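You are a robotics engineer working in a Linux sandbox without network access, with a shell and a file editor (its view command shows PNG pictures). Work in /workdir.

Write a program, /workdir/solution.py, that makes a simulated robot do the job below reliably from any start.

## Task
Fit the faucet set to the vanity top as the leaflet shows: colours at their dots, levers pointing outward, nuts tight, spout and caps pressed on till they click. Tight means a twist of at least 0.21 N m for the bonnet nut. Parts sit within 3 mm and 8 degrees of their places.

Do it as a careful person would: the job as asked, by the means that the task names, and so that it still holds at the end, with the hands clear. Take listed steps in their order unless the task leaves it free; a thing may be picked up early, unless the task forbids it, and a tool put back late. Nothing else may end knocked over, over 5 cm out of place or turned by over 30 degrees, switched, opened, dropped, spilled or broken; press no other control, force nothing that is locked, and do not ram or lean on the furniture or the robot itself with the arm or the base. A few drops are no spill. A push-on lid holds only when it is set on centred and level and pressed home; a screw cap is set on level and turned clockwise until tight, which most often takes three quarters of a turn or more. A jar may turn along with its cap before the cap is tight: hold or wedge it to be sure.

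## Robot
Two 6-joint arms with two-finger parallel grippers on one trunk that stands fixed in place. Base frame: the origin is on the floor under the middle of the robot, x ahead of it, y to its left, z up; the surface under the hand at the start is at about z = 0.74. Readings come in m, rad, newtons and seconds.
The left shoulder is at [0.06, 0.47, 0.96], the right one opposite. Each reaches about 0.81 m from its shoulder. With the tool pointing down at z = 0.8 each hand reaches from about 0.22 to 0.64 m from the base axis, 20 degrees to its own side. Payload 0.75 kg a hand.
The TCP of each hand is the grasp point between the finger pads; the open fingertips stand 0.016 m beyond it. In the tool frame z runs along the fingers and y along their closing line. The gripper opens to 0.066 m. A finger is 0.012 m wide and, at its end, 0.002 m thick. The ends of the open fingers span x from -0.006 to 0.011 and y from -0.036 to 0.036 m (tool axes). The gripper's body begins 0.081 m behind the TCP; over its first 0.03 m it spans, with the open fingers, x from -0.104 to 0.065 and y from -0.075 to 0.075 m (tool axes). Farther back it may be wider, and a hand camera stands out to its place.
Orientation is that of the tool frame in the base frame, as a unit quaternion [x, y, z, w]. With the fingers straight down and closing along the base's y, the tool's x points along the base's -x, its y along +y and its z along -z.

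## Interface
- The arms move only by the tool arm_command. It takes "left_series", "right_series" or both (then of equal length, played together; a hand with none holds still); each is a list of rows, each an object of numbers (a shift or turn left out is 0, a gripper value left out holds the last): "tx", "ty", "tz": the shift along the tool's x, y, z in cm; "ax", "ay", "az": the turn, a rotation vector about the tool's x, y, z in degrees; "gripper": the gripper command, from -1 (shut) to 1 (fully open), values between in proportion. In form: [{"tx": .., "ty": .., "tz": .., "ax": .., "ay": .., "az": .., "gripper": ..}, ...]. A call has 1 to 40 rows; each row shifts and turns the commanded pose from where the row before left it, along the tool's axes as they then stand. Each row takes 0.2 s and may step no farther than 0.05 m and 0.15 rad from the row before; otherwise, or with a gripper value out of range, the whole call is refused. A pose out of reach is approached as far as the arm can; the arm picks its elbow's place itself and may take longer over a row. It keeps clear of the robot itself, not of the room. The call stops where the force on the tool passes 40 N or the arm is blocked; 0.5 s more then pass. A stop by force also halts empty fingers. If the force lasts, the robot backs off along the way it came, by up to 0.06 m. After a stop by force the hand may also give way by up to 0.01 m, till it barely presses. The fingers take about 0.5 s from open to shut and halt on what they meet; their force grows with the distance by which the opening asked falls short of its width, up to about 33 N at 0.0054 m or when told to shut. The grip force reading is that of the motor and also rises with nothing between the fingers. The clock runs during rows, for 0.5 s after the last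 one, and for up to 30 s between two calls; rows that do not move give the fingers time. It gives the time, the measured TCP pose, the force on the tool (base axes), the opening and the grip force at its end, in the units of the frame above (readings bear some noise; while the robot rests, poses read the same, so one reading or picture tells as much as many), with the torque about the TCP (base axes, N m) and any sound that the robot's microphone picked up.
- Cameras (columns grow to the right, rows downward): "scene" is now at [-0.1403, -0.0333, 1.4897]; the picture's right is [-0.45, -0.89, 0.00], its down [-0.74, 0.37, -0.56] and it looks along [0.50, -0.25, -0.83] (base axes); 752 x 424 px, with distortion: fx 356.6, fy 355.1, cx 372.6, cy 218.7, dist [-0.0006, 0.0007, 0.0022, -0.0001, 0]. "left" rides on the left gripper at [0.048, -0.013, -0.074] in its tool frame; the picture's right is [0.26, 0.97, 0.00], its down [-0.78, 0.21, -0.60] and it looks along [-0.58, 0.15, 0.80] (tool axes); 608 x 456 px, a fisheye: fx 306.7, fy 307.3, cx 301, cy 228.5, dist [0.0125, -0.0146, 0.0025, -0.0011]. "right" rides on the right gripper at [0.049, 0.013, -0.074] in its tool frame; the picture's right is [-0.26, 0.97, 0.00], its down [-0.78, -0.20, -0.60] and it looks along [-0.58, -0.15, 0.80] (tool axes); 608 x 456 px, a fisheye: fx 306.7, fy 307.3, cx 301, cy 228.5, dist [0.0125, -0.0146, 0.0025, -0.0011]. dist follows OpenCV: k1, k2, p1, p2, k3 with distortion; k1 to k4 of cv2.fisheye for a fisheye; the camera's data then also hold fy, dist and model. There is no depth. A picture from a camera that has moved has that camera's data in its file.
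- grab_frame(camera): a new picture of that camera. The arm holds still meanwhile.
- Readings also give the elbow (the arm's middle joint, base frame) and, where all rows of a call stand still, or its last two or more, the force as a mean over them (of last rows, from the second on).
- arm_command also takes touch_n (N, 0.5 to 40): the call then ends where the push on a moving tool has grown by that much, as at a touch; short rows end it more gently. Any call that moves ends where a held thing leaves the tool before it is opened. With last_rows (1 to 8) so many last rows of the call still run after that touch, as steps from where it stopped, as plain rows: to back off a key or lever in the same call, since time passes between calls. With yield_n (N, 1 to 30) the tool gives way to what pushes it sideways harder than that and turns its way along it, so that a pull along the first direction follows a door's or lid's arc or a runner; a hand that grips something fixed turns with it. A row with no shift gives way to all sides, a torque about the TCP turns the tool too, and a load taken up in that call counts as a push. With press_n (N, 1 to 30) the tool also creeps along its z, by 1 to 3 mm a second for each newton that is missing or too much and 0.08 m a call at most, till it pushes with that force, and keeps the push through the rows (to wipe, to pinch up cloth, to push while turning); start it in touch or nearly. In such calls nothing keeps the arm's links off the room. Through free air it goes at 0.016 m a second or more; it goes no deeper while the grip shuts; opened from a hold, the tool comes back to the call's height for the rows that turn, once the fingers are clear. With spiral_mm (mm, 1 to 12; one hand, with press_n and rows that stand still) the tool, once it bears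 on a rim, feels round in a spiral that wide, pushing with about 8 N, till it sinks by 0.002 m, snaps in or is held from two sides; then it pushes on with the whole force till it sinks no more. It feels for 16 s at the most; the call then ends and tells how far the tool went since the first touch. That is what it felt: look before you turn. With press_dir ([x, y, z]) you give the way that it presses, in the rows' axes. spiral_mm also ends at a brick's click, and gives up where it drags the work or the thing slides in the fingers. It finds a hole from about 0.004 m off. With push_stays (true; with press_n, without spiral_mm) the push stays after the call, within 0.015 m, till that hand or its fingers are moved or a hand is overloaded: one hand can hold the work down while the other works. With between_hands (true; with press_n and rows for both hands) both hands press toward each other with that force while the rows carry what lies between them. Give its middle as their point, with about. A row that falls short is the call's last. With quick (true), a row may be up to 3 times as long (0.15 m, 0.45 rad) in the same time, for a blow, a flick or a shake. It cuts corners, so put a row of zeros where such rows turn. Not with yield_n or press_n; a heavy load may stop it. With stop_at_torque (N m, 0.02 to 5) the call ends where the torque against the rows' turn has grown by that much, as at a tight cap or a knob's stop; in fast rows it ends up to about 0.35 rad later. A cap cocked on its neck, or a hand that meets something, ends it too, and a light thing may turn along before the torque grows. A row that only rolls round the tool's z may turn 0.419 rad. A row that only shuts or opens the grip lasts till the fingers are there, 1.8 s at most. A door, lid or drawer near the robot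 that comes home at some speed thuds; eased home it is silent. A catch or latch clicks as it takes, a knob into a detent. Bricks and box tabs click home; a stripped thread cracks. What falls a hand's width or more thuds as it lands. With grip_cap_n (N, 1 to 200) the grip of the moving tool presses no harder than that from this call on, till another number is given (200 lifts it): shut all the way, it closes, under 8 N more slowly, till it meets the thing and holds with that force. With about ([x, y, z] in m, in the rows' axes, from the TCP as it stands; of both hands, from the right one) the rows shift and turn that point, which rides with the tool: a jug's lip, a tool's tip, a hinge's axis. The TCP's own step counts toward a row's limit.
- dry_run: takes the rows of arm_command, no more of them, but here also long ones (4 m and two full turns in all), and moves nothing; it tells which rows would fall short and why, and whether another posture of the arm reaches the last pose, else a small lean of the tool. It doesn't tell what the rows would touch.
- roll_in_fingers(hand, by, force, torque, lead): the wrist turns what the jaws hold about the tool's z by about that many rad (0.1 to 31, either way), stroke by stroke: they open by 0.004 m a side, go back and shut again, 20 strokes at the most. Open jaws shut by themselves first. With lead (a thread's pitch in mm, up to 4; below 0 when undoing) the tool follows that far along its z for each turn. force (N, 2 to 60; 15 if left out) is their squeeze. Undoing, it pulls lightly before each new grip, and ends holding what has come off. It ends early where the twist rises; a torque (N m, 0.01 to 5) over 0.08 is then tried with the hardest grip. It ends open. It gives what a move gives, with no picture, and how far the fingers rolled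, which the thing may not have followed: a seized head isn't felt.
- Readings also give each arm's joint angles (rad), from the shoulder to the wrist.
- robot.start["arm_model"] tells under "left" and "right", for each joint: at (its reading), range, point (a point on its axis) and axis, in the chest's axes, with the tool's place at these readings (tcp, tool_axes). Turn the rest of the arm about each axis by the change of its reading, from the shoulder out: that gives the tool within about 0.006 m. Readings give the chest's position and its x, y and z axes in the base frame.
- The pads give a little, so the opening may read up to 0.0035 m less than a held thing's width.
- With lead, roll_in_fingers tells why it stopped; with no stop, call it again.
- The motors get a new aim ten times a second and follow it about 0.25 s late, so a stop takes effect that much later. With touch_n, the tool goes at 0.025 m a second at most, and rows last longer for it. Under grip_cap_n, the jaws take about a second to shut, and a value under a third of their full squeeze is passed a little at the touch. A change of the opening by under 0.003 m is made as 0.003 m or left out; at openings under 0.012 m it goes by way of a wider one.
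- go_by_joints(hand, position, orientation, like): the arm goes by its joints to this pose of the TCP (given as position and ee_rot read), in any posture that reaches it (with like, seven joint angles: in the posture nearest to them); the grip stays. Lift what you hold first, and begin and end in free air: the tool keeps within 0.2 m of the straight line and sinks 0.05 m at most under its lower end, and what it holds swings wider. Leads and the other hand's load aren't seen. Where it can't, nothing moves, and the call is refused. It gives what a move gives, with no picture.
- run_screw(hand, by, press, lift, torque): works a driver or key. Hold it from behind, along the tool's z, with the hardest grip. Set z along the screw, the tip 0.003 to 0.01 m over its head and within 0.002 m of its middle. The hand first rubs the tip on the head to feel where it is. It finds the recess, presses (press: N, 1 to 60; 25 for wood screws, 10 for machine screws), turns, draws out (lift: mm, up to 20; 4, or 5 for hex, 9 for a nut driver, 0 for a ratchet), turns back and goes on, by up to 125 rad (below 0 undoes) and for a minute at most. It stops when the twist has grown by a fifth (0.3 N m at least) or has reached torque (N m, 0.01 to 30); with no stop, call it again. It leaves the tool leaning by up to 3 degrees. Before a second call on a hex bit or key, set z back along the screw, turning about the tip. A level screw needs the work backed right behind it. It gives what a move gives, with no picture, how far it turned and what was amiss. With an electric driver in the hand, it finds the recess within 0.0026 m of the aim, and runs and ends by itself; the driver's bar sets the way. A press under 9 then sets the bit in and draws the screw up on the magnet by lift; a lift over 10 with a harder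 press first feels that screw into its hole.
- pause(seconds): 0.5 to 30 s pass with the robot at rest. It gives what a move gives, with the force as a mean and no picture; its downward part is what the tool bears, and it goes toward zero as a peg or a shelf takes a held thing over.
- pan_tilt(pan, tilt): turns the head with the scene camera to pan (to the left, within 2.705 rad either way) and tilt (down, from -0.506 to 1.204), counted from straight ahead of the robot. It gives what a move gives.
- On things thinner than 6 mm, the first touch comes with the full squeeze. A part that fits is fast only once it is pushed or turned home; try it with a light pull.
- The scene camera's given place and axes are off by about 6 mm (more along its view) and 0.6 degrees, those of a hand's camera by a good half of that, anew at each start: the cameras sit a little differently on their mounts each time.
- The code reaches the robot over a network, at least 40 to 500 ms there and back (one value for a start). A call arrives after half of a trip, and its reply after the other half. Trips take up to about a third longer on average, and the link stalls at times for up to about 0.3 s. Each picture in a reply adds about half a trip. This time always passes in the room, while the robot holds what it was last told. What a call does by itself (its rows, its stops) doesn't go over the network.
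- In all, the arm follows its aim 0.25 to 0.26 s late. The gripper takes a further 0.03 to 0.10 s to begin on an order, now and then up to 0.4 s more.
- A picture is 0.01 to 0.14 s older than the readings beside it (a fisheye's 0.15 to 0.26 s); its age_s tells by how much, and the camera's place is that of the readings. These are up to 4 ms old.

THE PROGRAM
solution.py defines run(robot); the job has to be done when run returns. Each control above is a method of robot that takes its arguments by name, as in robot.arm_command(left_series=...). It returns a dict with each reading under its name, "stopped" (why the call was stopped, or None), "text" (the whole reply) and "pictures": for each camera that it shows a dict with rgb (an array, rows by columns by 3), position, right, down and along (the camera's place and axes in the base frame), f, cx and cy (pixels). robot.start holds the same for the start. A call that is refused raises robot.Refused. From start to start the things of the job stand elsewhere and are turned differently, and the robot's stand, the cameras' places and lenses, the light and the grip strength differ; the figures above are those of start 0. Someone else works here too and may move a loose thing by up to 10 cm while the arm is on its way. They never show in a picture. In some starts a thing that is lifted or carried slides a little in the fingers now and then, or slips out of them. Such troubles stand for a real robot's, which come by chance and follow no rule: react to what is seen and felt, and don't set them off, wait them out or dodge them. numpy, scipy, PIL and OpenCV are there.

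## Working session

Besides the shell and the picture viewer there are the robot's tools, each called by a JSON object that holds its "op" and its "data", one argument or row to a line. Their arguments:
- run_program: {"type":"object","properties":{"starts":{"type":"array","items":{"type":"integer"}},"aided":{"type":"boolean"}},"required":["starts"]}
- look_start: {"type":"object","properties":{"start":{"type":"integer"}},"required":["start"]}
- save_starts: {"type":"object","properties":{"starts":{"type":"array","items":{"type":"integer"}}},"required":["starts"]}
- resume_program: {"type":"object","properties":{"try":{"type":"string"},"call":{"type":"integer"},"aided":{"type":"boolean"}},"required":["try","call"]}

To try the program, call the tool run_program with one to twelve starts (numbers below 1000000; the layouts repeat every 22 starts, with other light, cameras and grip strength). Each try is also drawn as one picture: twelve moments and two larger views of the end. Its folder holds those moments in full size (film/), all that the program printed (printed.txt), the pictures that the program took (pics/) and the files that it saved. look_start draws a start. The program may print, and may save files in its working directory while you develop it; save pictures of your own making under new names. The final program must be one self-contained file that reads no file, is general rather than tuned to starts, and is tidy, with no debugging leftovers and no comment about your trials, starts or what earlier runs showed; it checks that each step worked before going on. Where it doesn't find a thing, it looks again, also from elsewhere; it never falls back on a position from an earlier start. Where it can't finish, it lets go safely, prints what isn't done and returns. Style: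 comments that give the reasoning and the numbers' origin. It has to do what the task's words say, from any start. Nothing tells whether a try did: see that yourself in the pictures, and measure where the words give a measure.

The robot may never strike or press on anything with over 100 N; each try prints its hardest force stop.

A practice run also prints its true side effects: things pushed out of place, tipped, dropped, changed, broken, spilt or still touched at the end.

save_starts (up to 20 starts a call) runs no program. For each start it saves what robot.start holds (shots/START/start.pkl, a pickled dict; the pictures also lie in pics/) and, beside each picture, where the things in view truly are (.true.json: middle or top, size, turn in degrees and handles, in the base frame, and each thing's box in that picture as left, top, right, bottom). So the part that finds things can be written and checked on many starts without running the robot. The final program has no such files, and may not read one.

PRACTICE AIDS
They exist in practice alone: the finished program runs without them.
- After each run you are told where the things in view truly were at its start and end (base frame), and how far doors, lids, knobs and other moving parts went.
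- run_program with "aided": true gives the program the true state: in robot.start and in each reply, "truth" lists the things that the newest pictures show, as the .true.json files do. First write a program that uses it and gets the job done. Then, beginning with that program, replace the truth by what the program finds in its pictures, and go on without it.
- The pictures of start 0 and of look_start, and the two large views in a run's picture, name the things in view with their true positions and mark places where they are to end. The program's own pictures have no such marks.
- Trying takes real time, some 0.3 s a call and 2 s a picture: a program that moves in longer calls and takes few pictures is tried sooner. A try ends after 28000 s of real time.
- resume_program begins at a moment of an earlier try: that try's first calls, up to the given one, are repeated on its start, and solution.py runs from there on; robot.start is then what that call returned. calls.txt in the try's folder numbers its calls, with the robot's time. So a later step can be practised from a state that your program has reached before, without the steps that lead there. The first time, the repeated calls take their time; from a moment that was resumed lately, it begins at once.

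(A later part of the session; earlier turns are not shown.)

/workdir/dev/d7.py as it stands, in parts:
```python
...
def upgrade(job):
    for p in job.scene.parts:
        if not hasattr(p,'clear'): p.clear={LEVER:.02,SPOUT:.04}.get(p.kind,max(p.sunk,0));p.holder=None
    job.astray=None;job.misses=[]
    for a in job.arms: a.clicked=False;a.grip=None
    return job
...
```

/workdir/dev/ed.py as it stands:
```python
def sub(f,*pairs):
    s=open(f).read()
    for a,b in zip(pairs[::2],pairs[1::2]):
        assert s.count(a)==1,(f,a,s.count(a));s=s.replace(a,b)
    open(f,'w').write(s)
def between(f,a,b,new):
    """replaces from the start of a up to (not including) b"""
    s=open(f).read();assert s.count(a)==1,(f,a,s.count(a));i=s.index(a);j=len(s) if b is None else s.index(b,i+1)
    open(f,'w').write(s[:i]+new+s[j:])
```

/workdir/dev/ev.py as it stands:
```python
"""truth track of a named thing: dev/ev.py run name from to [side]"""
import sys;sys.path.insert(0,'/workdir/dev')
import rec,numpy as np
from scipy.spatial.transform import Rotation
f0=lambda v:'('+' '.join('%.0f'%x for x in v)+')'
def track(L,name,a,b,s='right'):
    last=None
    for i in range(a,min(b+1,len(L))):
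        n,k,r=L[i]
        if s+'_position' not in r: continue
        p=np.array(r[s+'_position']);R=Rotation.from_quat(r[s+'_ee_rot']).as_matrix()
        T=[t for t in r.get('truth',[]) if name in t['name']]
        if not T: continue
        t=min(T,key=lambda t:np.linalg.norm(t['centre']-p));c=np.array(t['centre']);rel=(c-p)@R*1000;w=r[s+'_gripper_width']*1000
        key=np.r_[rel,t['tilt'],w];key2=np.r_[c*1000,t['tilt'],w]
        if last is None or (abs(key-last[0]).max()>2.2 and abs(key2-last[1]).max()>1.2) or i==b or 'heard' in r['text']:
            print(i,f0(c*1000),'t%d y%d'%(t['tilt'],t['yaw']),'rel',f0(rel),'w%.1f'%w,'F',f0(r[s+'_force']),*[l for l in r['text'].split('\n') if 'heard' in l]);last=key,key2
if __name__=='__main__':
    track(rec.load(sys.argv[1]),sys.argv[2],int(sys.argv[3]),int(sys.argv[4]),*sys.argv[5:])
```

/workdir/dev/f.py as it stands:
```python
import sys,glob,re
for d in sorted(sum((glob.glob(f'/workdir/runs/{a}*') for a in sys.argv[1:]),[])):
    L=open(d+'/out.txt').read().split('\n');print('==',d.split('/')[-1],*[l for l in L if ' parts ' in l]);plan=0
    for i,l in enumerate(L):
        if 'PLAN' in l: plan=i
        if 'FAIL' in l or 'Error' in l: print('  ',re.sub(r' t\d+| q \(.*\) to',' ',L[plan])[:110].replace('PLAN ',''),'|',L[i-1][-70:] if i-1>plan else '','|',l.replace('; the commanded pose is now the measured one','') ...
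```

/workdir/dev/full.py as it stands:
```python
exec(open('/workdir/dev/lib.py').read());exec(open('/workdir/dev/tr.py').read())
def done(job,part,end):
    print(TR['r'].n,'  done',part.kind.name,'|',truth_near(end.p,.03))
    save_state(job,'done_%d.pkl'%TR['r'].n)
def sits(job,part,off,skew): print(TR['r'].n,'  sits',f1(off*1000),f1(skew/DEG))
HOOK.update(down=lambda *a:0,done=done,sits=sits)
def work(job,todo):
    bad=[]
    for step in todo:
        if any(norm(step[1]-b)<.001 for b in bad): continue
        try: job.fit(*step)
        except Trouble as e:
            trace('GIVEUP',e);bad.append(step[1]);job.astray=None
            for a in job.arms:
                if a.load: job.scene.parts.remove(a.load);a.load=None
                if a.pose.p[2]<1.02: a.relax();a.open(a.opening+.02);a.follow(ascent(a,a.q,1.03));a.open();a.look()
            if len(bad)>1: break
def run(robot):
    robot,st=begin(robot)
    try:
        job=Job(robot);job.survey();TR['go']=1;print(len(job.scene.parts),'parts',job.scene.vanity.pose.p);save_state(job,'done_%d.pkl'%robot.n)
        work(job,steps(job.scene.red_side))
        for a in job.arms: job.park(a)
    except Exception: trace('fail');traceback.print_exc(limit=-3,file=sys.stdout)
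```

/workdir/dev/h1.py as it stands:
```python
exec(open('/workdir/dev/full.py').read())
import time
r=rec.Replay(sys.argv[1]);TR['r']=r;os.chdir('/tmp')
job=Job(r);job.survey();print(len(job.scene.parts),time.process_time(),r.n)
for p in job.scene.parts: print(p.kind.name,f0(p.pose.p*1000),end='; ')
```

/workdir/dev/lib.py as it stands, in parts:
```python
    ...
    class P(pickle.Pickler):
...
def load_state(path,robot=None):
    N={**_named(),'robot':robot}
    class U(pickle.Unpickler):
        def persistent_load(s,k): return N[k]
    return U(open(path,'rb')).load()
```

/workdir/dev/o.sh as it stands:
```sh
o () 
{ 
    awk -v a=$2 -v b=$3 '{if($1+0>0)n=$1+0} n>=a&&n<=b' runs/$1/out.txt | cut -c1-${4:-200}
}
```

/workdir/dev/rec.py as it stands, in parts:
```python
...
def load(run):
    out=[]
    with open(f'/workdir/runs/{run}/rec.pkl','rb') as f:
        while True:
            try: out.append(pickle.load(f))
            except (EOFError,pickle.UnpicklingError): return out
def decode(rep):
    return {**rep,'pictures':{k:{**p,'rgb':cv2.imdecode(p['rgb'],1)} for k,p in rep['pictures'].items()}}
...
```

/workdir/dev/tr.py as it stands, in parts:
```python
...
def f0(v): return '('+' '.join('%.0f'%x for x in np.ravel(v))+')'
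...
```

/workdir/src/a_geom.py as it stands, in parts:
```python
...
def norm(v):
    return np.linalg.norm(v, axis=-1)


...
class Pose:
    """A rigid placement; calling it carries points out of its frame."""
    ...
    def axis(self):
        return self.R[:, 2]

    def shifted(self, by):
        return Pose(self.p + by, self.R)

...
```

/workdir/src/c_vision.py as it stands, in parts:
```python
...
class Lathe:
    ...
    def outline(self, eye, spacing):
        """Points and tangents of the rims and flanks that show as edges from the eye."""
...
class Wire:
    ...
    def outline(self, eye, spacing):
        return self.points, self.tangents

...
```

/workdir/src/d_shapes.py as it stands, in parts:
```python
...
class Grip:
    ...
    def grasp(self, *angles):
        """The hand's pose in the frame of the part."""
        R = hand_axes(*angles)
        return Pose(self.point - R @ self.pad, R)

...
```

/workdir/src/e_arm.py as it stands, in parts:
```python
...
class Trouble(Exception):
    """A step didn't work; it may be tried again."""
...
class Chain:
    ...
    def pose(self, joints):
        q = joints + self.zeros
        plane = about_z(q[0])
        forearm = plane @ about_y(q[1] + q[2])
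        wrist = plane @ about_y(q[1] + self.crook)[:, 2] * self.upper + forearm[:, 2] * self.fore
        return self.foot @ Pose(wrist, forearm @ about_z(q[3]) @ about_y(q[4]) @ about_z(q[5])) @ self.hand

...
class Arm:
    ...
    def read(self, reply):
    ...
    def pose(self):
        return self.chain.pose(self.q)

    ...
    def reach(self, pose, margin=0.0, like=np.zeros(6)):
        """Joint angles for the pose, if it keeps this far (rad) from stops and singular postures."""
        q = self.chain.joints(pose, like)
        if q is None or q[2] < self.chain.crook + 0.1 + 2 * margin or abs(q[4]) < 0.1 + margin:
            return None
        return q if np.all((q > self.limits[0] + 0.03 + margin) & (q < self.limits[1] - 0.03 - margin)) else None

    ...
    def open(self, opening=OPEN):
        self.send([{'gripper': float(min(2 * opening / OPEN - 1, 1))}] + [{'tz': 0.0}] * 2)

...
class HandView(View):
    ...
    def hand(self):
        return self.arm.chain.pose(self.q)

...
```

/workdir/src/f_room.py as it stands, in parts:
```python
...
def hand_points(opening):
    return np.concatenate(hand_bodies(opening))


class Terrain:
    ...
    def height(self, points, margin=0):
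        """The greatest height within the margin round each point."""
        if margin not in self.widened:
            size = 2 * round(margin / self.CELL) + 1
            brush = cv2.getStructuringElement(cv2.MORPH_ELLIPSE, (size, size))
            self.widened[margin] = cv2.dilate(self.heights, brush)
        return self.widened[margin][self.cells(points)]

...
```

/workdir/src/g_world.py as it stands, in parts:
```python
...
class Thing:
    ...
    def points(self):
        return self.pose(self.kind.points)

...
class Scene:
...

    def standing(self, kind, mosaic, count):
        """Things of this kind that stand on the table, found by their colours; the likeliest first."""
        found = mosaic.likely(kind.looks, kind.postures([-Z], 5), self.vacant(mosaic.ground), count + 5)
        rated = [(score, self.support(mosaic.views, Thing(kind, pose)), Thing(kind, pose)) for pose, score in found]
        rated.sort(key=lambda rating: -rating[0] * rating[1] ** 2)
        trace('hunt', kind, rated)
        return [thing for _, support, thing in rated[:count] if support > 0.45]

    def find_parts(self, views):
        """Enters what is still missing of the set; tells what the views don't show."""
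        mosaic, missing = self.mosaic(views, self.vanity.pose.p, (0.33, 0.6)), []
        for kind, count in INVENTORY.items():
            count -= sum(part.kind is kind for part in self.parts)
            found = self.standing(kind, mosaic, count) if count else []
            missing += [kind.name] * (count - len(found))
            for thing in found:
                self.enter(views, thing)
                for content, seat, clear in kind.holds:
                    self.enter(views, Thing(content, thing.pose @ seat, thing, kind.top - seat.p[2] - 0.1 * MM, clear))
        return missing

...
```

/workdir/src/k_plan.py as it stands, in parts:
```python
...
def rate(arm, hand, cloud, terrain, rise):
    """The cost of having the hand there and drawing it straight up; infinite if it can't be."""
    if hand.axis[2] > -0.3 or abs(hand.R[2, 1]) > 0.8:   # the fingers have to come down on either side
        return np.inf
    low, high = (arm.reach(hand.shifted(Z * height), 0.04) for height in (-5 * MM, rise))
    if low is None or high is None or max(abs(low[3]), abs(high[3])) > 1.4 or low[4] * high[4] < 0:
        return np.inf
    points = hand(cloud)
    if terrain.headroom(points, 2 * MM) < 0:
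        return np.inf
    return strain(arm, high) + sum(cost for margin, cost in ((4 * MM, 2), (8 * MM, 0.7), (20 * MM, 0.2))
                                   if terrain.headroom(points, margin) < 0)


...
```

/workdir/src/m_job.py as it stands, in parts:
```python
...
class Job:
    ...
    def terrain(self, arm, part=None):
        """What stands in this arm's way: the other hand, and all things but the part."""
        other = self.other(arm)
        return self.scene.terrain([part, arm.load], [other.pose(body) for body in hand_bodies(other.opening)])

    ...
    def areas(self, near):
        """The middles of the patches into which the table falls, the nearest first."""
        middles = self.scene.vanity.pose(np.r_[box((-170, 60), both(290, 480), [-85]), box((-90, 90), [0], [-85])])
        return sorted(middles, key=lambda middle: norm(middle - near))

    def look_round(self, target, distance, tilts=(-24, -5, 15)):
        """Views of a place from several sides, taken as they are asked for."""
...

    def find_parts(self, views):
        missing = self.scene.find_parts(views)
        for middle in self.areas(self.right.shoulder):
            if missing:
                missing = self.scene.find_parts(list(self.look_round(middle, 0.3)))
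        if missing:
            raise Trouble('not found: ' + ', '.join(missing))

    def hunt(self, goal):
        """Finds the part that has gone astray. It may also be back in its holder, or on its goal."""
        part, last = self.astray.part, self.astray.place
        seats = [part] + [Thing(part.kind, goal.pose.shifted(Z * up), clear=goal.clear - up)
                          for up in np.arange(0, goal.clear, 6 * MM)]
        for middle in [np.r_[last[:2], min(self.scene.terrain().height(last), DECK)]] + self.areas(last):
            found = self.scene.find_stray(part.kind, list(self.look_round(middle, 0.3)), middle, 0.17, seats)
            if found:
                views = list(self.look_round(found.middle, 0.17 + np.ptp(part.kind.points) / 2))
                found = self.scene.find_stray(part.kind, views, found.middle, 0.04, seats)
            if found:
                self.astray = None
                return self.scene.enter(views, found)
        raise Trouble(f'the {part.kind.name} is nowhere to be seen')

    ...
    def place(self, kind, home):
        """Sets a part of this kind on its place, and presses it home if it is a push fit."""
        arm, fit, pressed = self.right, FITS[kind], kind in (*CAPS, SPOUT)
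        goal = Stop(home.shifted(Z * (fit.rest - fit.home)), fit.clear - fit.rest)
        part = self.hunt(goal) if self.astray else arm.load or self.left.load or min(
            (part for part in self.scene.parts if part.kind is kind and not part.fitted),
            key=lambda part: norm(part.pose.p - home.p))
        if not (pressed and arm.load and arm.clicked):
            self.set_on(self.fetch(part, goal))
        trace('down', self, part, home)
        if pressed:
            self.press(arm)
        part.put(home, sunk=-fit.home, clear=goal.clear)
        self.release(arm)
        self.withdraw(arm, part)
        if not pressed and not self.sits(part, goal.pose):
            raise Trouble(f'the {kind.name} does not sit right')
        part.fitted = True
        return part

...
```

```bash
cd /workdir; cat > dev/h3.py <<'E'
exec(open('/workdir/dev/d7.py').read().split("if __name__")[0])
job=upgrade(load_state('dev/st/0.pkl'));S=job.scene;arm=job.right
nut=min((p for p in S.parts if p.kind is NUT),key=lambda p:p.pose.p[0]);T=S.terrain([nut])
g=GRIPS[NUT][2];cloud=hand_points(g.gape)
for yaw in (105,120,135,150,165):
  for tilt in (45,55):
    for lean in (-16,-8,0,8,16):
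        h=Pose(nut.pose.p)@g.grasp(yaw*DEG,tilt*DEG,lean*DEG);P=h(cloud);d=P[:,2]-T.height(P,.002);i=d.argmin()
        if d[i]>-.03: print(yaw,tilt,lean,'%.1f'%(d[i]*1000),f0(cloud[i]*1000),f0(P[i]*1000),arm.reach(h.shifted(-Z*.005),.04),arm.reach(h.shifted(Z*.037),.04))
E
python3 dev/h3.py
```

```text
(no output)
```

```bash
cd /workdir; sed -i 's/if d\[i\]>-.03: /if tilt==55: /' dev/h3.py; python3 dev/h3.py
```

```text
105 55 -16 -116.8 (12 24 9) (181 -535 743) None None
105 55 -8 -116.8 (10 24 16) (181 -531 743) None None
105 55 0 -115.0 (10 24 16) (181 -534 745) None None
105 55 8 -99.4 (3 28 3) (181 -545 761) [-0.77  0.66  2.23  0.31  1.18 -2.94] [-0.77  0.52  2.26  0.3   1.29 -2.91]
105 55 16 -49.6 (7 75 -76) (180 -625 810) [-0.69  0.69  2.18  0.24  1.23 -2.86] [-0.69  0.54  2.22  0.23  1.33 -2.84]
120 55 -16 -114.2 (12 29 3) (180 -548 746) None None
120 55 -8 -103.9 (3 28 3) (180 -546 756) None None
120 55 0 -48.6 (-7 75 -76) (172 -622 811) None None
120 55 8 -78.3 (6 -22 16) (220 -513 747) [-0.64  0.68  2.18  0.2   1.23 -2.97] [-0.64  0.53  2.21  0.19  1.33 -2.94]
120 55 16 -83.6 (10 -24 16) (220 -513 741) [-0.55  0.7   2.14  0.13  1.26 -2.89] [-0.55  0.56  2.18  0.13  1.37 -2.88]
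135 55 -16 -89.4 (-9 31 -11) (181 -556 771) None None
135 55 -8 -78.1 (10 -24 16) (223 -513 747) None None
135 55 0 -80.0 (10 -24 16) (221 -511 745) None None
135 55 8 -82.5 (11 -21 16) (217 -512 743) None None
135 55 16 -84.1 (11 -21 16) (215 -511 741) [-0.41  0.7   2.13  0.02  1.28 -2.93] [-0.41  0.56  2.16  0.02  1.38 -2.93]
150 55 -16 -77.4 (11 -21 16) (219 -512 748) None None
150 55 -8 -79.1 (11 -21 16) (217 -511 746) None None
150 55 0 -80.8 (11 -21 16) (215 -510 744) None None
150 55 8 -82.5 (11 -21 16) (213 -509 743) None None
150 55 16 -84.1 (11 -21 16) (210 -509 741) [-0.27  0.7   2.13 -0.09  1.27 -2.97] [-0.27  0.56  2.17 -0.08  1.38 -2.97]
165 55 -16 -77.4 (11 -21 16) (215 -508 748) None None
165 55 -8 -79.1 (11 -21 16) (213 -508 746) None None
165 55 0 -80.8 (11 -21 16) (210 -507 744) None None
165 55 8 -82.5 (11 -21 16) (208 -507 743) None None
165 55 16 -84.2 (65 -28 -66) (304 -504 741) None None
```

```bash
cd /workdir; cat > dev/h4.py <<'E'
import sys;sys.path.insert(0,'/workdir/dev')
import rec,cv2,numpy as np
L=rec.load(sys.argv[1]);ims=[]
for n in map(int,sys.argv[2:]):
    while not L[n][2].get('pictures'): n+=1
    for k,p in rec.decode(L[n][2])['pictures'].items():
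        im=np.ascontiguousarray(cv2.resize(p['rgb'],(608,456))[::-1,::-1,::-1]);cv2.putText(im,str(n),(5,20),0,.6,(255,255,255),2);ims.append(im)
c=min(len(ims),3 if len(ims)>4 else 2)
while len(ims)%c: ims.append(ims[0]*0)
cv2.imwrite('/workdir/pics/m1.png',np.vstack([np.hstack(ims[i:i+c]) for i in range(0,len(ims),c)]))
E
python3 dev/h4.py 021_start0 31 33 35 37
```

```text
(no output)
```

View /workdir/pics/m1.png

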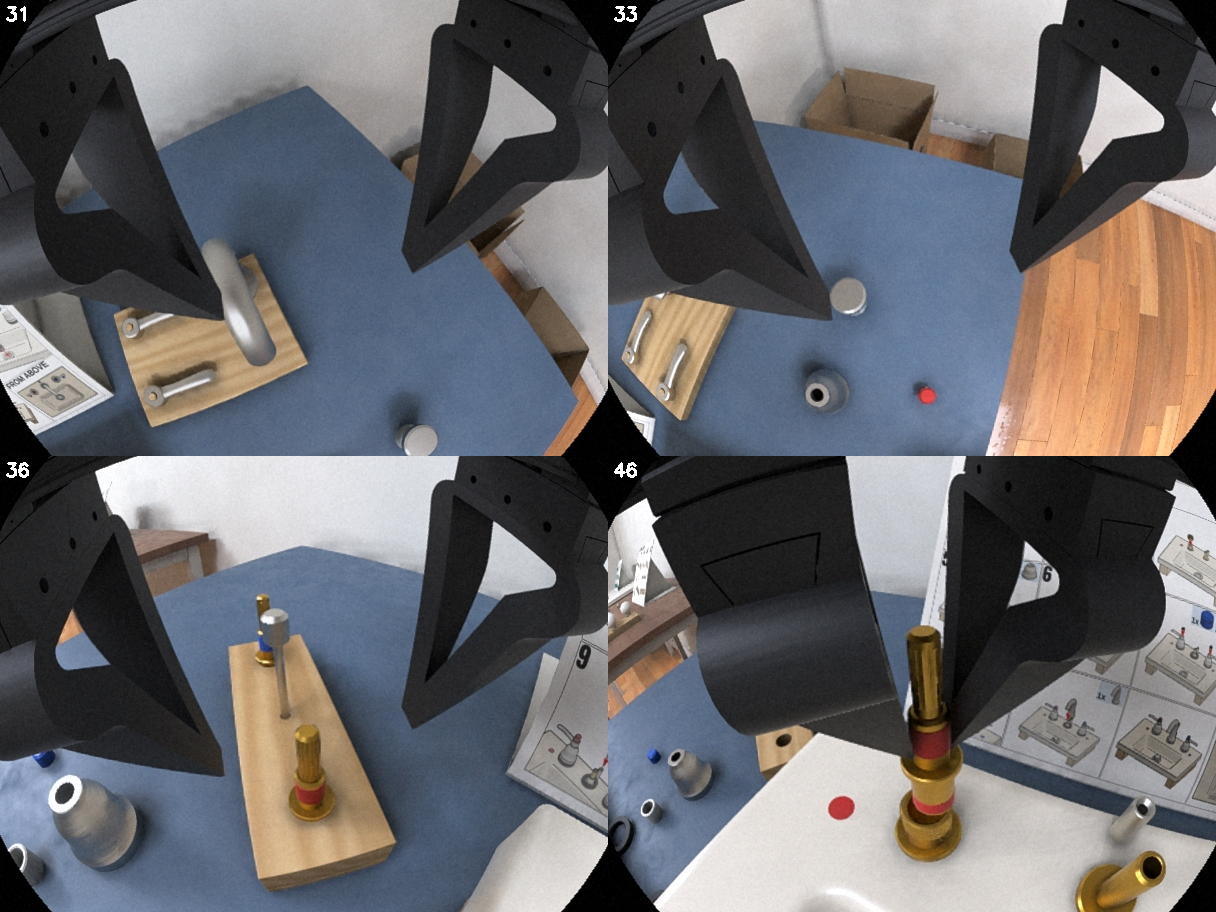

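```bash
cd /workdir; python3 dev/h4.py 022_start8 35 37 23 19
```

```text
(no output)
```

View /workdir/pics/m1.png

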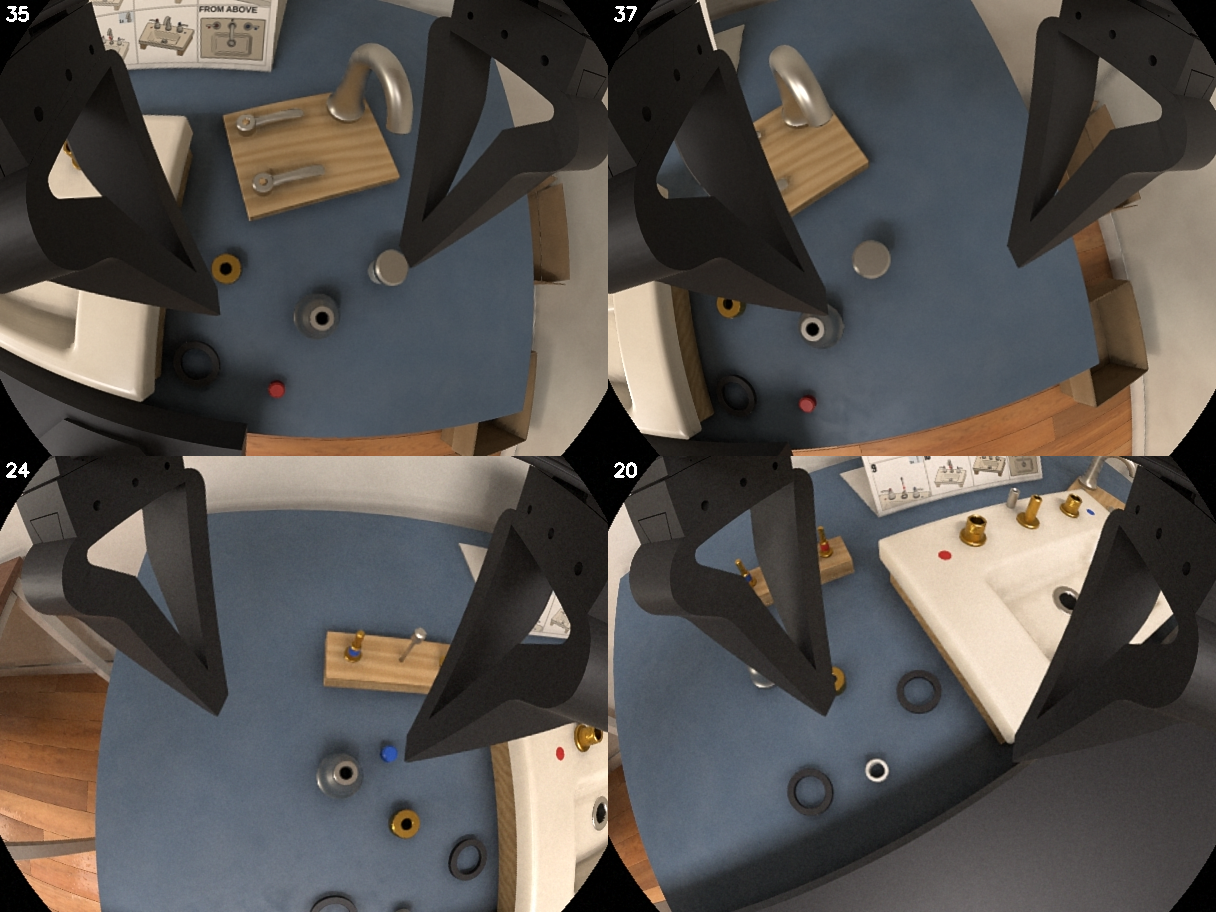

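```bash
cd /workdir; python3 - <<'E'
import sys;sys.path.insert(0,'dev')
from ed import *
sub('src/k_plan.py',"""    points = hand(cloud)
""","""    points = hand(cloud)
    # The vanity's rim overhangs its feet, so tips that come aslant may reach a little way under it.
    under = (points[:, 2] < TABLE + 25 * MM) & (terrain.height(points, 4 * MM) > DECK - MM)
    points[under, :2] -= hand.axis[:2] * 12 * MM
""")
E
(C=4 python3 dev/d7.py dev/st/0.pkl > /tmp/a.txt 2>&1 & sed -i 's/^job=Job(r);/TR["go"]=len(sys.argv)>2;job=Job(r);/' dev/h1.py; python3 dev/h1.py 022_start8 1 2>&1 | grep -v "vanity\|sight"; wait); cat /tmp/a.txt
```

```text
37   leaflet (61.6) (260.2 -64.9 -85.0) (-0.2)
37   hunt peg board 0.92/0.94(492 -638 749 0) 0.44/0.47(510 -515 749 0) 0.50/0.36(465 -578 749 0)
37   hunt drilled block 0.69/0.95(552 19 754 0) 0.24/0.14(495 -8 754 0)
37   hunt red cap 0.83/0.68(207 -635 747 0)
37   hunt blue cap 0.92/0.63(450 43 747 0)
37   hunt bonnet nut 0.91/0.83(369 31 749 0) 0.87/0.77(336 -566 749 0) 0.29/0.29(609 97 749 0)
37   hunt base ring 0.91/0.73(309 -53 744 0) 0.90/0.72(264 112 744 0) 0.66/0.38(228 -545 744 0)
37   hunt handle bell 0.89/0.73(294 -671 763 0) 0.90/0.67(426 100 763 0) 0.62/0.36(246 31 763 0)
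37   hunt drain stopper 0.91/0.73(351 -740 762 0) 0.84/0.23(597 -221 762 0) 0.84/0.21(597 -242 762 0)
37   hunt seal sleeve 0.80/0.92(249 34 748 0) 0.36/0.24(573 -809 748 0) 0.37/0.15(660 -599 748 0)
Traceback (most recent call last):
  File "/workdir/dev/h1.py", line 4, in <module>
    TR["go"]=len(sys.argv)>2;job=Job(r);job.survey();print(len(job.scene.parts),time.process_time(),r.n)
                                        ~~~~~~~~~~^^
  File "/workdir/src/m_job.py", line 75, in survey
    self.find_parts(views)
    ~~~~~~~~~~~~~~~^^^^^^^
  File "/workdir/src/m_job.py", line 97, in find_parts
    missing = self.scene.find_parts(list(self.look_round(middle, 0.3)))
                                    ~~~~^^^^^^^^^^^^^^^^^^^^^^^^^^^^^^
  File "/workdir/src/m_job.py", line 89, in look_round
    view = arm.look()
  File "/workdir/src/e_arm.py", line 283, in look
    return HandView(self, *self.snap())
                           ~~~~~~~~~^^
  File "/workdir/src/e_arm.py", line 264, in snap
    picture = self.robot.grab_frame(camera=self.side)['pictures'][self.side]
              ~~~~~~~~~~~~~~~~~~~~~^^^^^^^^^^^^^^^^^^
  File "/workdir/dev/rec.py", line 27, in call
    s.n+=1;n,k,r=s.L[s.n];assert n==name,(s.n,n,name);return decode(r)
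                                 ^^^^^^^
AssertionError: (39, 'arm_command', 'grab_frame')
dev/st/0.pkl
0 PLAN bonnet nut (204 -527 740) cost (11.7) t6 right g4 tilt 55/5 q (-0.6 0.7 2.2 0.2 1.2 -3.0) (0.9 0.3 2.4 0.4 -0.6 -0.1) to (352 -149 825)
```

```bash
cd /workdir; python3 - <<'E'
import sys;sys.path.insert(0,'dev')
from ed import *
sub('src/g_world.py',"def standing(self, kind, mosaic, count):","def standing(self, kind, mosaic, count, least):",
"rated[:count] if support > 0.45]","rated[:count] if support > least]",
"def find_parts(self, views):","def find_parts(self, views, least):",
"self.standing(kind, mosaic, count) if count","self.standing(kind, mosaic, count, least) if count")
between('src/m_job.py','    def find_parts(self, views):','    def hunt','''    def search_table(self):
        """Looks again, patch by patch, till the set is complete. A part in shadow shows less of its outline."""
        for middle in self.areas(self.right.shoulder):
            if not self.scene.find_parts(list(self.look_round(middle, 0.3)), least=0.33):
                break

    def choose(self, kind, near):
        loose = [part for part in self.scene.parts if part.kind is kind and not part.fitted]
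        if not loose:
            self.search_table()
            raise Trouble(f'the {kind.name} was not found')
        return min(loose, key=lambda part: norm(part.pose.p - near))

''')
sub('src/m_job.py',"""        self.find_parts(views)
""","""        if self.scene.find_parts(views, least=0.45):
            self.search_table()
""","""arm.load or self.left.load or min(
            (part for part in self.scene.parts if part.kind is kind and not part.fitted),
            key=lambda part: norm(part.pose.p - home.p))""","arm.load or self.left.load or self.choose(kind, home.p)")
E
```

```text
(no output)
```

{"op": "run_program", "data": {
  "starts": [0,2],
  "aided": true
}}

```text
start 0: the program ran to its end; ended at 2382 s after 1192 calls; force stops 0; side effects: none; picture: runs/026_start0/film.png
truly, at the start (base frame, m): red-banded cartridge middle [0.458, -0.014, 0.782], turned -122.0 degrees; handle bell middle [0.362, 0.064, 0.763], turned -74.0 degrees; faucet lever middle [0.528, -0.6, 0.766], turned -97.0 degrees; blue-banded cartridge middle [0.522, 0.088, 0.782], turned -122.0 degrees; handle bell middle [0.34, -0.662, 0.763], turned -75.0 degrees; faucet lever middle [0.607, -0.61, 0.766], turned -97.0 degrees; base ring middle [0.238, -0.037, 0.744], turned -73.0 degrees; base ring middle [0.294, -0.549, 0.744], turned -91.0 degrees; base ring middle [0.23, 0.096, 0.744], turned -101.0 degrees; seal sleeve middle [0.294, 0.074, 0.749], turned -76.0 degrees; lift pin middle [0.49, 0.037, 0.79], turned -122.0 degrees; drain stopper middle [0.342, -0.769, 0.762], turned -77.0 degrees; bonnet nut middle [0.362, -0.069, 0.749], turned -70.0 degrees; red index cap middle [0.235, -0.691, 0.747], turned -88.0 degrees; blue index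 cap middle [0.334, 0.164, 0.747], turned -57.0 degrees; faucet spout middle [0.557, -0.704, 0.829], turned -97.0 degrees
truly, at the end (base frame, m): red-banded cartridge middle [0.428, -0.198, 0.867], turned -135.0 degrees; handle bell middle [0.362, 0.064, 0.763], turned -74.0 degrees; faucet lever middle [0.528, -0.6, 0.766], turned -97.0 degrees; blue-banded cartridge middle [0.427, -0.402, 0.867], turned 162.0 degrees; handle bell middle [0.34, -0.662, 0.763], turned -75.0 degrees; faucet lever middle [0.607, -0.61, 0.766], turned -97.0 degrees; base ring middle [0.429, -0.199, 0.829], turned -99.0 degrees; base ring middle [0.428, -0.402, 0.829], turned -147.0 degrees; base ring middle [0.23, 0.096, 0.744], turned -101.0 degrees; seal sleeve middle [0.294, 0.074, 0.749], turned -76.0 degrees; lift pin middle [0.489, 0.037, 0.79], turned -122.0 degrees; drain stopper middle [0.342, -0.769, 0.762], turned -77.0 degrees; bonnet nut middle [0.428, -0.198, 0.853], turned -148.0 degrees; red index cap middle [0.235, -0.691, 0.747], turned -88.0 degrees; bonnet nut middle [0.428, -0.402, 0.853], turned 116.0 degrees; blue index cap middle [0.334, 0.164, 0.747], turned -57.0 degrees

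start 2: the program ran to its end; ended at 2091 s after 694 calls; force stops 0; side effects: none; picture: runs/026_start2/film.png
truly, at the start (base frame, m): red-banded cartridge middle [0.591, 0.159, 0.782], turned -96.0 degrees; handle bell middle [0.485, 0.221, 0.763], turned -115.0 degrees; faucet lever middle [0.537, -0.482, 0.766], turned -64.0 degrees; blue-banded cartridge middle [0.603, 0.278, 0.782], turned -96.0 degrees; handle bell middle [0.351, -0.522, 0.763], turned -95.0 degrees; faucet lever middle [0.609, -0.446, 0.766], turned -64.0 degrees; base ring middle [0.302, 0.107, 0.744], turned -103.0 degrees; base ring middle [0.398, -0.407, 0.744], turned -107.0 degrees; base ring middle [0.322, 0.25, 0.744], turned -88.0 degrees; seal sleeve middle [0.394, 0.144, 0.749], turned -53.0 degrees; lift pin middle [0.597, 0.219, 0.79], turned -96.0 degrees; drain stopper middle [0.334, -0.603, 0.762], turned -122.0 degrees; bonnet nut middle [0.42, 0.086, 0.749], turned -94.0 degrees; red index cap middle [0.355, -0.466, 0.747], turned -76.0 degrees; bonnet nut middle [0.42, -0.48, 0.749], turned -67.0 degrees; blue index cap middle [0.49, 0.286, 0.747], turned -96.0 degrees
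truly, at the end (base frame, m): red-banded cartridge middle [0.358, -0.116, 0.784], turned 123.0 degrees; handle bell middle [0.485, 0.221, 0.763], turned -115.0 degrees; faucet lever middle [0.537, -0.482, 0.766], turned -64.0 degrees; blue-banded cartridge middle [0.337, -0.104, 0.784], turned 111.0 degrees; handle bell middle [0.351, -0.522, 0.763], turned -95.0 degrees; faucet lever middle [0.609, -0.446, 0.766], turned -64.0 degrees; base ring middle [0.302, 0.107, 0.744], turned -103.0 degrees; base ring middle [0.398, -0.407, 0.744], turned -107.0 degrees; base ring middle [0.322, 0.25, 0.744], turned -88.0 degrees; seal sleeve middle [0.394, 0.144, 0.749], turned -53.0 degrees; lift pin middle [0.595, 0.219, 0.79], turned -96.0 degrees; drain stopper middle [0.334, -0.603, 0.762], turned -122.0 degrees; bonnet nut middle [0.42, 0.086, 0.749], turned -94.0 degrees; red index cap middle [0.355, -0.466, 0.747], turned -76.0 degrees; bonnet nut middle [0.42, -0.48, 0.749], turned -67.0 degrees; blue index cap middle [0.49, 0.286, 0.747], turned -96.0 degrees
```

```bash
cd /workdir; python3 dev/f.py 026; tail -n 12 runs/026_start2/out.txt
```

```text
== 026_start0 19 parts [ 0.42 -0.3   0.83]
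   444 base ring (288 -550 740) cost (0.4)  right g0 tilt -8/0  (422 -401 825) | 453   ease (-0.4 0.1 -0.3)1 454   shut 58.3 of 52.8 2.0 | 454  the base ring was missed
   456 base ring (288 -550 740) cost (0.7)  right g0 tilt 0/0  (422 -401 825) | wer 18 free 1.0 max 1.1 (0.1 0.0 0.9)1 (0.1 0.2 -0.5)3 (0.3 0.1 -0.9)9 | 493  the base ring is not seen in its place
   505 base ring (423 -401 825) cost (0.4)  right g0 tilt 0/0  (422 -401 825) | er 17 free 0.8 max 1.2 (0.2 0.3 3.5)1 (-0.6 0.1 0.6)1 (-0.3 0.3 -0.5)6 | 541  the base ring is not seen in its place
   553 base ring (423 -401 825) cost (0.4)  right g0 tilt 0/0  (422 -401 825) | 562   ease (-0.6 0.1 -0.6)0 563   shut 52.7 of 52.8 5.6 | 564  the base ring slipped out of the fingers
   578 base ring (421 -399 826) cost (0.4)  right g0 tilt 0/0  (422 -401 825) | r 18 free 0.4 max 0.9 (-0.1 -0.1 2.3)1 (0.6 -0.5 0.2)1 (0.8 0.5 -1.1)4 | 615  the base ring is not seen in its place
   627 base ring (423 -401 825) cost (0.4)  right g0 tilt 0/0  (422 -401 825) | r 17 free 0.9 max 0.9 (-0.3 0.1 3.1)0 (-0.8 -0.0 0.7)1 (0.8 0.0 -0.2)6 | 662  the base ring is not seen in its place
   674 base ring (423 -401 825) cost (0.4)  right g0 tilt 0/0  (422 -401 825) | 683   ease (0.1 0.4 0.6)1 684   shut 50.8 of 52.8 4.3 | 685  the base ring slipped out of the fingers
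   699 base ring (422 -402 825) cost (0.4)  right g0 tilt 0/0  (422 -401 825) | wer 17 free 1.2 max 1.4 (0.1 -0.0 3.9)1 (-0.1 0.3 2.6)1 (0.1 0.4 0.2)5 | 735  the base ring is not seen in its place
   747 base ring (423 -401 825) cost (0.4)  right g0 tilt 0/0  (422 -401 825) | wer 17 free 1.0 max 1.3 (-0.1 0.5 3.7)1 (0.3 0.5 1.2)1 (0.2 0.3 -0.4)4 | 783  the base ring is not seen in its place
   788 base ring (232 -36 740) cost (1.0)  right g0 tilt -24/0  (422 -198 825) | wer 17 free 2.1 max 1.0 (-0.8 -0.4 3.8)3 (0.2 0.2 0.8)3 (0.3 0.3 0.3)6 | 824  the base ring is not seen in its place
   836 base ring (422 -198 825) cost (0.4)  right g0 tilt 0/0  (422 -198 825) | wer 17 free 1.3 max 1.2 (-0.5 0.5 3.1)1 (0.1 0.1 0.9)1 (0.5 0.4 -0.5)4 | 872  the base ring is not seen in its place
   884 base ring (423 -198 825) cost (0.4)  right g0 tilt 0/0  (422 -198 825) | 893   ease (-0.9 -0.6 -1.3)3 894   shut 55.2 of 52.8 3.4 | 896  the base ring slipped out of the fingers
   910 base ring (422 -197 825) cost (0.4)  right g0 tilt 0/0  (422 -198 825) | er 17 free 0.9 max 1.3 (-0.2 0.1 3.4)2 (-0.2 0.1 0.7)2 (0.3 0.5 -0.4)5 | 946  the base ring is not seen in its place
   958 base ring (423 -198 825) cost (0.4)  right g0 tilt 0/0  (422 -198 825) | wer 18 free 1.5 max 1.6 (0.7 0.2 1.3)2 (0.6 0.2 -0.4)3 (0.9 0.5 -1.4)6 | 994  the base ring is not seen in its place
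   1006 base ring (423 -197 825) cost (0.4)  right g0 tilt 0/0  (422 -198 825) | wer 17 free 1.0 max 1.1 (-0.1 0.3 3.4)1 (0.1 0.6 1.6)1 (0.7 0.8 -0.2)5 | 1042  the base ring is not seen in its place
   1054 base ring (423 -197 825) cost (0.4)  right g0 tilt 0/0  (422 -198 825) | ower 18 free 1.2 max 0.9 (0.7 0.2 2.0)2 (0.6 0.1 0.1)3 (0.7 0.0 -0.8)6 | 1090  the base ring is not seen in its place
   1102 base ring (423 -198 825) cost (0.4)  right g0 tilt 0/0  (422 -198 825) | r 18 free 1.7 max 1.2 (-0.0 -0.1 0.9)2 (0.4 0.2 -0.6)4 (0.8 0.4 -0.8)8 | 1138  the base ring is not seen in its place
   1150 base ring (423 -197 825) cost (0.4)  right g0 tilt 0/0  (422 -198 825) | r 17 free 0.4 max 1.1 (-1.1 0.1 3.9)2 (-0.7 -0.4 0.8)2 (-0.0 0.2 0.0)3 | 1186  the base ring is not seen in its place
== 026_start2 19 parts [ 0.48 -0.14  0.83]
   62 red cartridge (281 -56 825) cost (0.3)  right g0 tilt 16/0  (479 -42 831) | 66   sight red cartridge 0.09/1.00 (0.8 3.3 -0.0) | 66  the red cartridge is not where it was
   78 red cartridge (318 -105 788) cost (inf)   |  | 78  no way was found to carry the red cartridge
   78 red cartridge (318 -105 788) cost (inf)   |  | 78  no way was found to carry the red cartridge
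   78 red cartridge (318 -105 788) cost (inf)   |  | 78  no way was found to carry the red cartridge
   78 red cartridge (318 -105 788) cost (inf)   |  | 78  no way was found to carry the red cartridge
   78 red cartridge (318 -105 788) cost (inf)   |  | 78  no way was found to carry the red cartridge
   78 red cartridge (318 -105 788) cost (inf)   |  | 78  no way was found to carry the red cartridge
   78 red cartridge (318 -105 788) cost (inf)   |  | 78  no way was found to carry the red cartridge
   78 red cartridge (318 -105 788) cost (inf)   |  | 78  no way was found to carry the red cartridge
   107 blue cartridge (281 -28 825) cost (0.0)  right g0 tilt 0/0  (480 -246 831) | 111   sight blue cartridge 0.11/1.00 (0.2 -4.4 -0.1) | 111  the blue cartridge is not where it was
   107 blue cartridge (281 -28 825) cost (0.0)  right g0 tilt 0/0  (480 -246 831) | 618 -476 769 84) 0.36/0.33(627 -474 767 97) 0.34/0.32(626 -471 767 97) | 184  the blue cartridge is nowhere to be seen
   107 blue cartridge (281 -28 825) cost (0.0)  right g0 tilt 0/0  (480 -246 831) | 618 -476 769 84) 0.35/0.33(620 -471 769 84) 0.34/0.32(623 -472 767 97) | 256  the blue cartridge is nowhere to be seen
   107 blue cartridge (281 -28 825) cost (0.0)  right g0 tilt 0/0  (480 -246 831) | 622 -470 769 84) 0.34/0.32(618 -473 769 84) 0.36/0.31(627 -472 767 97) | 328  the blue cartridge is nowhere to be seen
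   107 blue cartridge (281 -28 825) cost (0.0)  right g0 tilt 0/0  (480 -246 831) | 613 -473 769 84) 0.34/0.31(623 -471 767 97) 0.36/0.31(627 -471 767 97) | 400  the blue cartridge is nowhere to be seen
   107 blue cartridge (281 -28 825) cost (0.0)  right g0 tilt 0/0  (480 -246 831) | 619 -470 769 84) 0.34/0.34(622 -470 769 84) 0.37/0.32(619 -471 769 84) | 472  the blue cartridge is nowhere to be seen
   107 blue cartridge (281 -28 825) cost (0.0)  right g0 tilt 0/0  (480 -246 831) | 616 -474 769 84) 0.34/0.32(626 -472 767 97) 0.36/0.32(619 -472 769 84) | 544  the blue cartridge is nowhere to be seen
   107 blue cartridge (281 -28 825) cost (0.0)  right g0 tilt 0/0  (480 -246 831) | 622 -470 769 84) 0.36/0.32(626 -470 767 97) 0.35/0.32(619 -474 769 84) | 616  the blue cartridge is nowhere to be seen
   107 blue cartridge (281 -28 825) cost (0.0)  right g0 tilt 0/0  (480 -246 831) | 618 -476 769 84) 0.34/0.33(623 -475 767 97) 0.34/0.32(620 -474 769 84) | 688  the blue cartridge is nowhere to be seen
676   vanity 0.68/0.45 (0.0 -0.0 -0.1)
676   hunt blue cartridge 0.32/0.33(612 -430 769 84) 0.31/0.31(611 -431 769 84) 0.35/0.30(615 -423 767 97)
678   vanity 0.74/0.12 (0.0 -0.1 -0.1)
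680   vanity 0.00/0.00 (-0.0 -0.0 0.0)
682   vanity 0.00/0.00 (-0.0 -0.0 0.0)
682   hunt blue cartridge 0.28/0.30(199 -740 749 97) 0.27/0.28(200 -745 749 97) 0.24/0.28(200 -743 752 84)
684   vanity 0.00/0.00 (0.0 -0.0 0.0)
686   vanity 0.00/0.00 (0.0 -0.0 0.0)
688   vanity 0.00/0.00 (0.0 -0.0 0.0)
688   hunt blue cartridge 0.34/0.33(618 -476 769 84) 0.34/0.33(623 -475 767 97) 0.34/0.32(620 -474 769 84)
688   FAIL the blue cartridge is nowhere to be seen
688   GIVEUP the blue cartridge is nowhere to be seen
```

```bash
cd /workdir; . dev/o.sh; o 026_start2 37 79 220; python3 dev/ev.py 026_start2 red-b 48 64 left; o 026_start0 484 506
```

```text
37   leaflet (49.8) (155.1 15.3 -85.0) (9.3)
37 PLAN red cartridge (590 166 745) cost (2.4) t24 left g0 tilt 16/0 q (-0.5 0.9 1.0 -0.0 1.0 -0.2) (-1.1 0.6 1.2 -0.1 1.0 -0.2) to (280 -55 825)
41   sight red cartridge 0.67/1.00 (3.5 -0.2 -0.9)
47   ease (0.4 -0.1 0.1)1 48   shut 11.6 of 13.0 11.6
51   hand 0.68/0.70 (4.7 0.3 7.9) d (0.3 0.3 -2.1) rot (-0.3 1.1 0.2) w11.6
51   vanity 0.62/0.35 (0.1 -0.4 -0.1)
56   ease (-1.0 0.2 0.8)0  62   lower 4 free 0.1 max 1.5 (0.7 -0.2 2.0)1 (0.8 -0.5 0.0)2 (1.3 -0.8 -0.2)3
62 PLAN red cartridge (281 -56 825) cost (0.3) t25 right g0 tilt 16/0 q (1.1 0.3 1.8 -0.0 0.7 -0.0) (0.8 0.7 1.1 -0.0 1.0 -0.1) to (479 -42 831)
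66   sight red cartridge 0.09/1.00 (0.8 3.3 -0.0)
66   FAIL the red cartridge is not where it was
68   vanity 0.77/0.88 (0.1 0.1 0.0)
70   vanity 0.73/0.91 (-0.1 0.5 0.3)
72   vanity 0.72/0.33 (-0.3 0.3 0.3)
72   hunt red cartridge 0.61/0.68(353 -108 784 97) 0.00/0.38(479 -42 867 0) 0.00/0.28(479 -42 873 0)
74   vanity 0.62/0.55 (-0.6 -0.2 0.9)
76   vanity 0.70/0.70 (0.3 0.9 0.2)
78   vanity 0.72/0.67 (0.0 -0.0 0.4)
78   hunt red cartridge 0.64/0.76(354 -108 784 97) 0.51/0.69(354 -110 784 97) 0.49/0.63(354 -107 784 97)
78   sight red cartridge 0.69/1.00 (-1.7 1.1 -1.4)
78   sight red cartridge 0.73/1.00 (1.7 -0.7 1.2)
78   sight red cartridge 0.77/1.00 (0.6 -0.6 0.0)
78 PLAN red cartridge (318 -105 788) cost (inf) t41 
78   FAIL no way was found to carry the red cartridge
78 PLAN red cartridge (318 -105 788) cost (inf) t41 
78   FAIL no way was found to carry the red cartridge
78 PLAN red cartridge (318 -105 788) cost (inf) t42 
78   FAIL no way was found to carry the red cartridge
78 PLAN red cartridge (318 -105 788) cost (inf) t42 
78   FAIL no way was found to carry the red cartridge
78 PLAN red cartridge (318 -105 788) cost (inf) t42 
78   FAIL no way was found to carry the red cartridge
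78 PLAN red cartridge (318 -105 788) cost (inf) t43 
78   FAIL no way was found to carry the red cartridge
78 PLAN red cartridge (318 -105 788) cost (inf) t43 
78   FAIL no way was found to carry the red cartridge
78 PLAN red cartridge (318 -105 788) cost (inf) t43 
78   FAIL no way was found to carry the red cartridge
78   GIVEUP no way was found to carry the red cartridge
48 (591 159 782) t0 y-96 rel (5 -7 12) w11.6 F (-5 3 1)
50 (273 -56 884) t2 y-136 rel (1 -5 13) w11.6 F (0 -2 4)
61 (286 -59 860) t11 y-136 rel (-1 1 18) w28.6 F (-1 3 0)
62 (358 -88 785) t93 y-113 rel (-29 58 155) w28.6 F (1 -1 -7)
63 (351 -114 784) t98 y96 rel (-45 38 163) w28.6 F (-1 -1 -5)
64 (351 -114 784) t98 y96 rel (-37 -530 367) w28.6 F (8 1 3)
493   FAIL the base ring is not seen in its place
495   vanity 0.73/0.68 (-0.1 0.0 -0.2)
497   vanity 0.57/0.53 (-0.0 0.2 -0.1)
499   vanity 0.64/0.90 (0.1 -0.1 -0.1)
499   hunt base ring 0.00/0.73(422 -401 829 0) 0.00/0.70(422 -401 829 0) 0.00/0.70(422 -401 835 0)
501   vanity 0.59/0.86 (0.0 -0.3 -0.0)
503   vanity 0.44/0.23 (0.1 -0.7 0.1)
505   vanity 0.59/0.65 (-0.1 0.1 -0.1)
505   hunt base ring 0.00/0.63(422 -401 829 0) 0.00/0.59(422 -401 835 0) 0.00/0.54(422 -401 829 0)
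505   sight base ring 0.64/1.00 (0.9 0.6 -0.1)
505   sight base ring 0.62/1.00 (-0.1 -0.4 0.2)
505   sight base ring 0.64/1.00 (-0.3 -0.3 -0.0)
505 PLAN base ring (423 -401 825) cost (0.4) t50 right g0 tilt 0/0 q (0.2 0.3 2.0 -0.0 0.9 -0.0) (0.2 0.3 2.0 -0.0 0.9 -0.1) to (422 -401 825)
```

```bash
cd /workdir; grep -ho "shut [0-9.]* of 5[23].* [0-9.]*" runs/02[126]*/out.txt | awk '{printf "%s/%s ",$2,$5}'; echo; grep -ho "shut [0-9.]* of 24.* [0-9.]*" runs/02[126]*/out.txt | awk '{printf "%s/%s ",$2,$5}'; echo;  python3 dev/ev.py 026_start0 ring 560 566;  python3 dev/ev.py 026_start0 ring 682 686; python3 - <<'E'
import sys;sys.path.insert(0,'/workdir/dev')
import rec
L=rec.load('026_start0')
for n in (453,454,455,456,563,564,684,685,894,895,896):
    r=L[n][2];print(n,r['clock'],r['right_gripper_width'],r['right_grip_force'],[l for l in r['text'].split('\n') if not l.startswith(('left','right','chest','head','clock'))][:3])
E
```

```text
52.6/4.9 51.0/4.1 51.0/4.3 52.6/5.1 52.6/3.7 52.2/3.3 51.0/3.5 52.4/2.6 51.3/3.4 52.5/3.8 51.3/3.4 52.5/4.0 52.5/3.4 52.5/3.6 51.2/3.0 52.8/4.7 52.5/4.4 52.8/3.2 51.2/1.6 58.3/2.0 52.7/3.9 52.7/4.1 52.7/5.6 52.4/4.4 51.2/3.7 50.8/4.3 51.5/4.1 51.5/1.7 52.7/3.5 51.2/4.5 55.2/3.4 53.9/5.3 52.7/3.8 52.7/3.8 52.7/4.2 52.4/3.8 52.4/4.7 
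23.4/5.8 23.5/6.4 23.2/6.9 23.4/5.4 23.2/6.8 23.4/7.1 
560 (428 -402 829) t0 y-164 rel (6 -0 20) w65.7 F (1 0 4)
563 (427 -401 829) t0 y-163 rel (5 -0 13) w52.7 F (1 0 5)
564 (427 -399 832) t6 y-143 rel (6 4 45) w36.0 F (1 0 1)
565 (427 -399 832) t6 y-143 rel (4 3 42) w31.3 F (1 1 6)
566 (427 -399 832) t6 y-143 rel (4 3 42) w66.0 F (0 0 1)
682 (429 -402 829) t0 y-151 rel (4 -1 17) w66.0 F (-1 -0 4)
684 (428 -401 829) t0 y-150 rel (5 -1 13) w50.8 F (3 0 4)
685 (428 -402 829) t0 y-147 rel (8 0 50) w34.7 F (1 -1 -0)
686 (428 -402 829) t0 y-147 rel (8 -3 49) w19.5 F (-2 1 16)
453 947.9 0.066 0.0 []
454 954.2 0.0583 2.0 []
455 955.6 0.0527 4.8 []
456 956.9 0.0657 0.1 []
563 1167.1 0.0527 5.6 []
564 1169.5 0.036 0.0 ['stopped in row 7 (right hand): the held thing left the tool; the commanded pose is now the measured one']
684 1405.8 0.0508 4.3 []
685 1408.9 0.0347 0.0 ['stopped in row 7 (right hand): the held thing left the tool; the commanded pose is now the measured one']
894 1809.3 0.0552 3.4 []
895 1811.7 0.0291 0.3 []
896 1813.7 0.0 3.7 []
```

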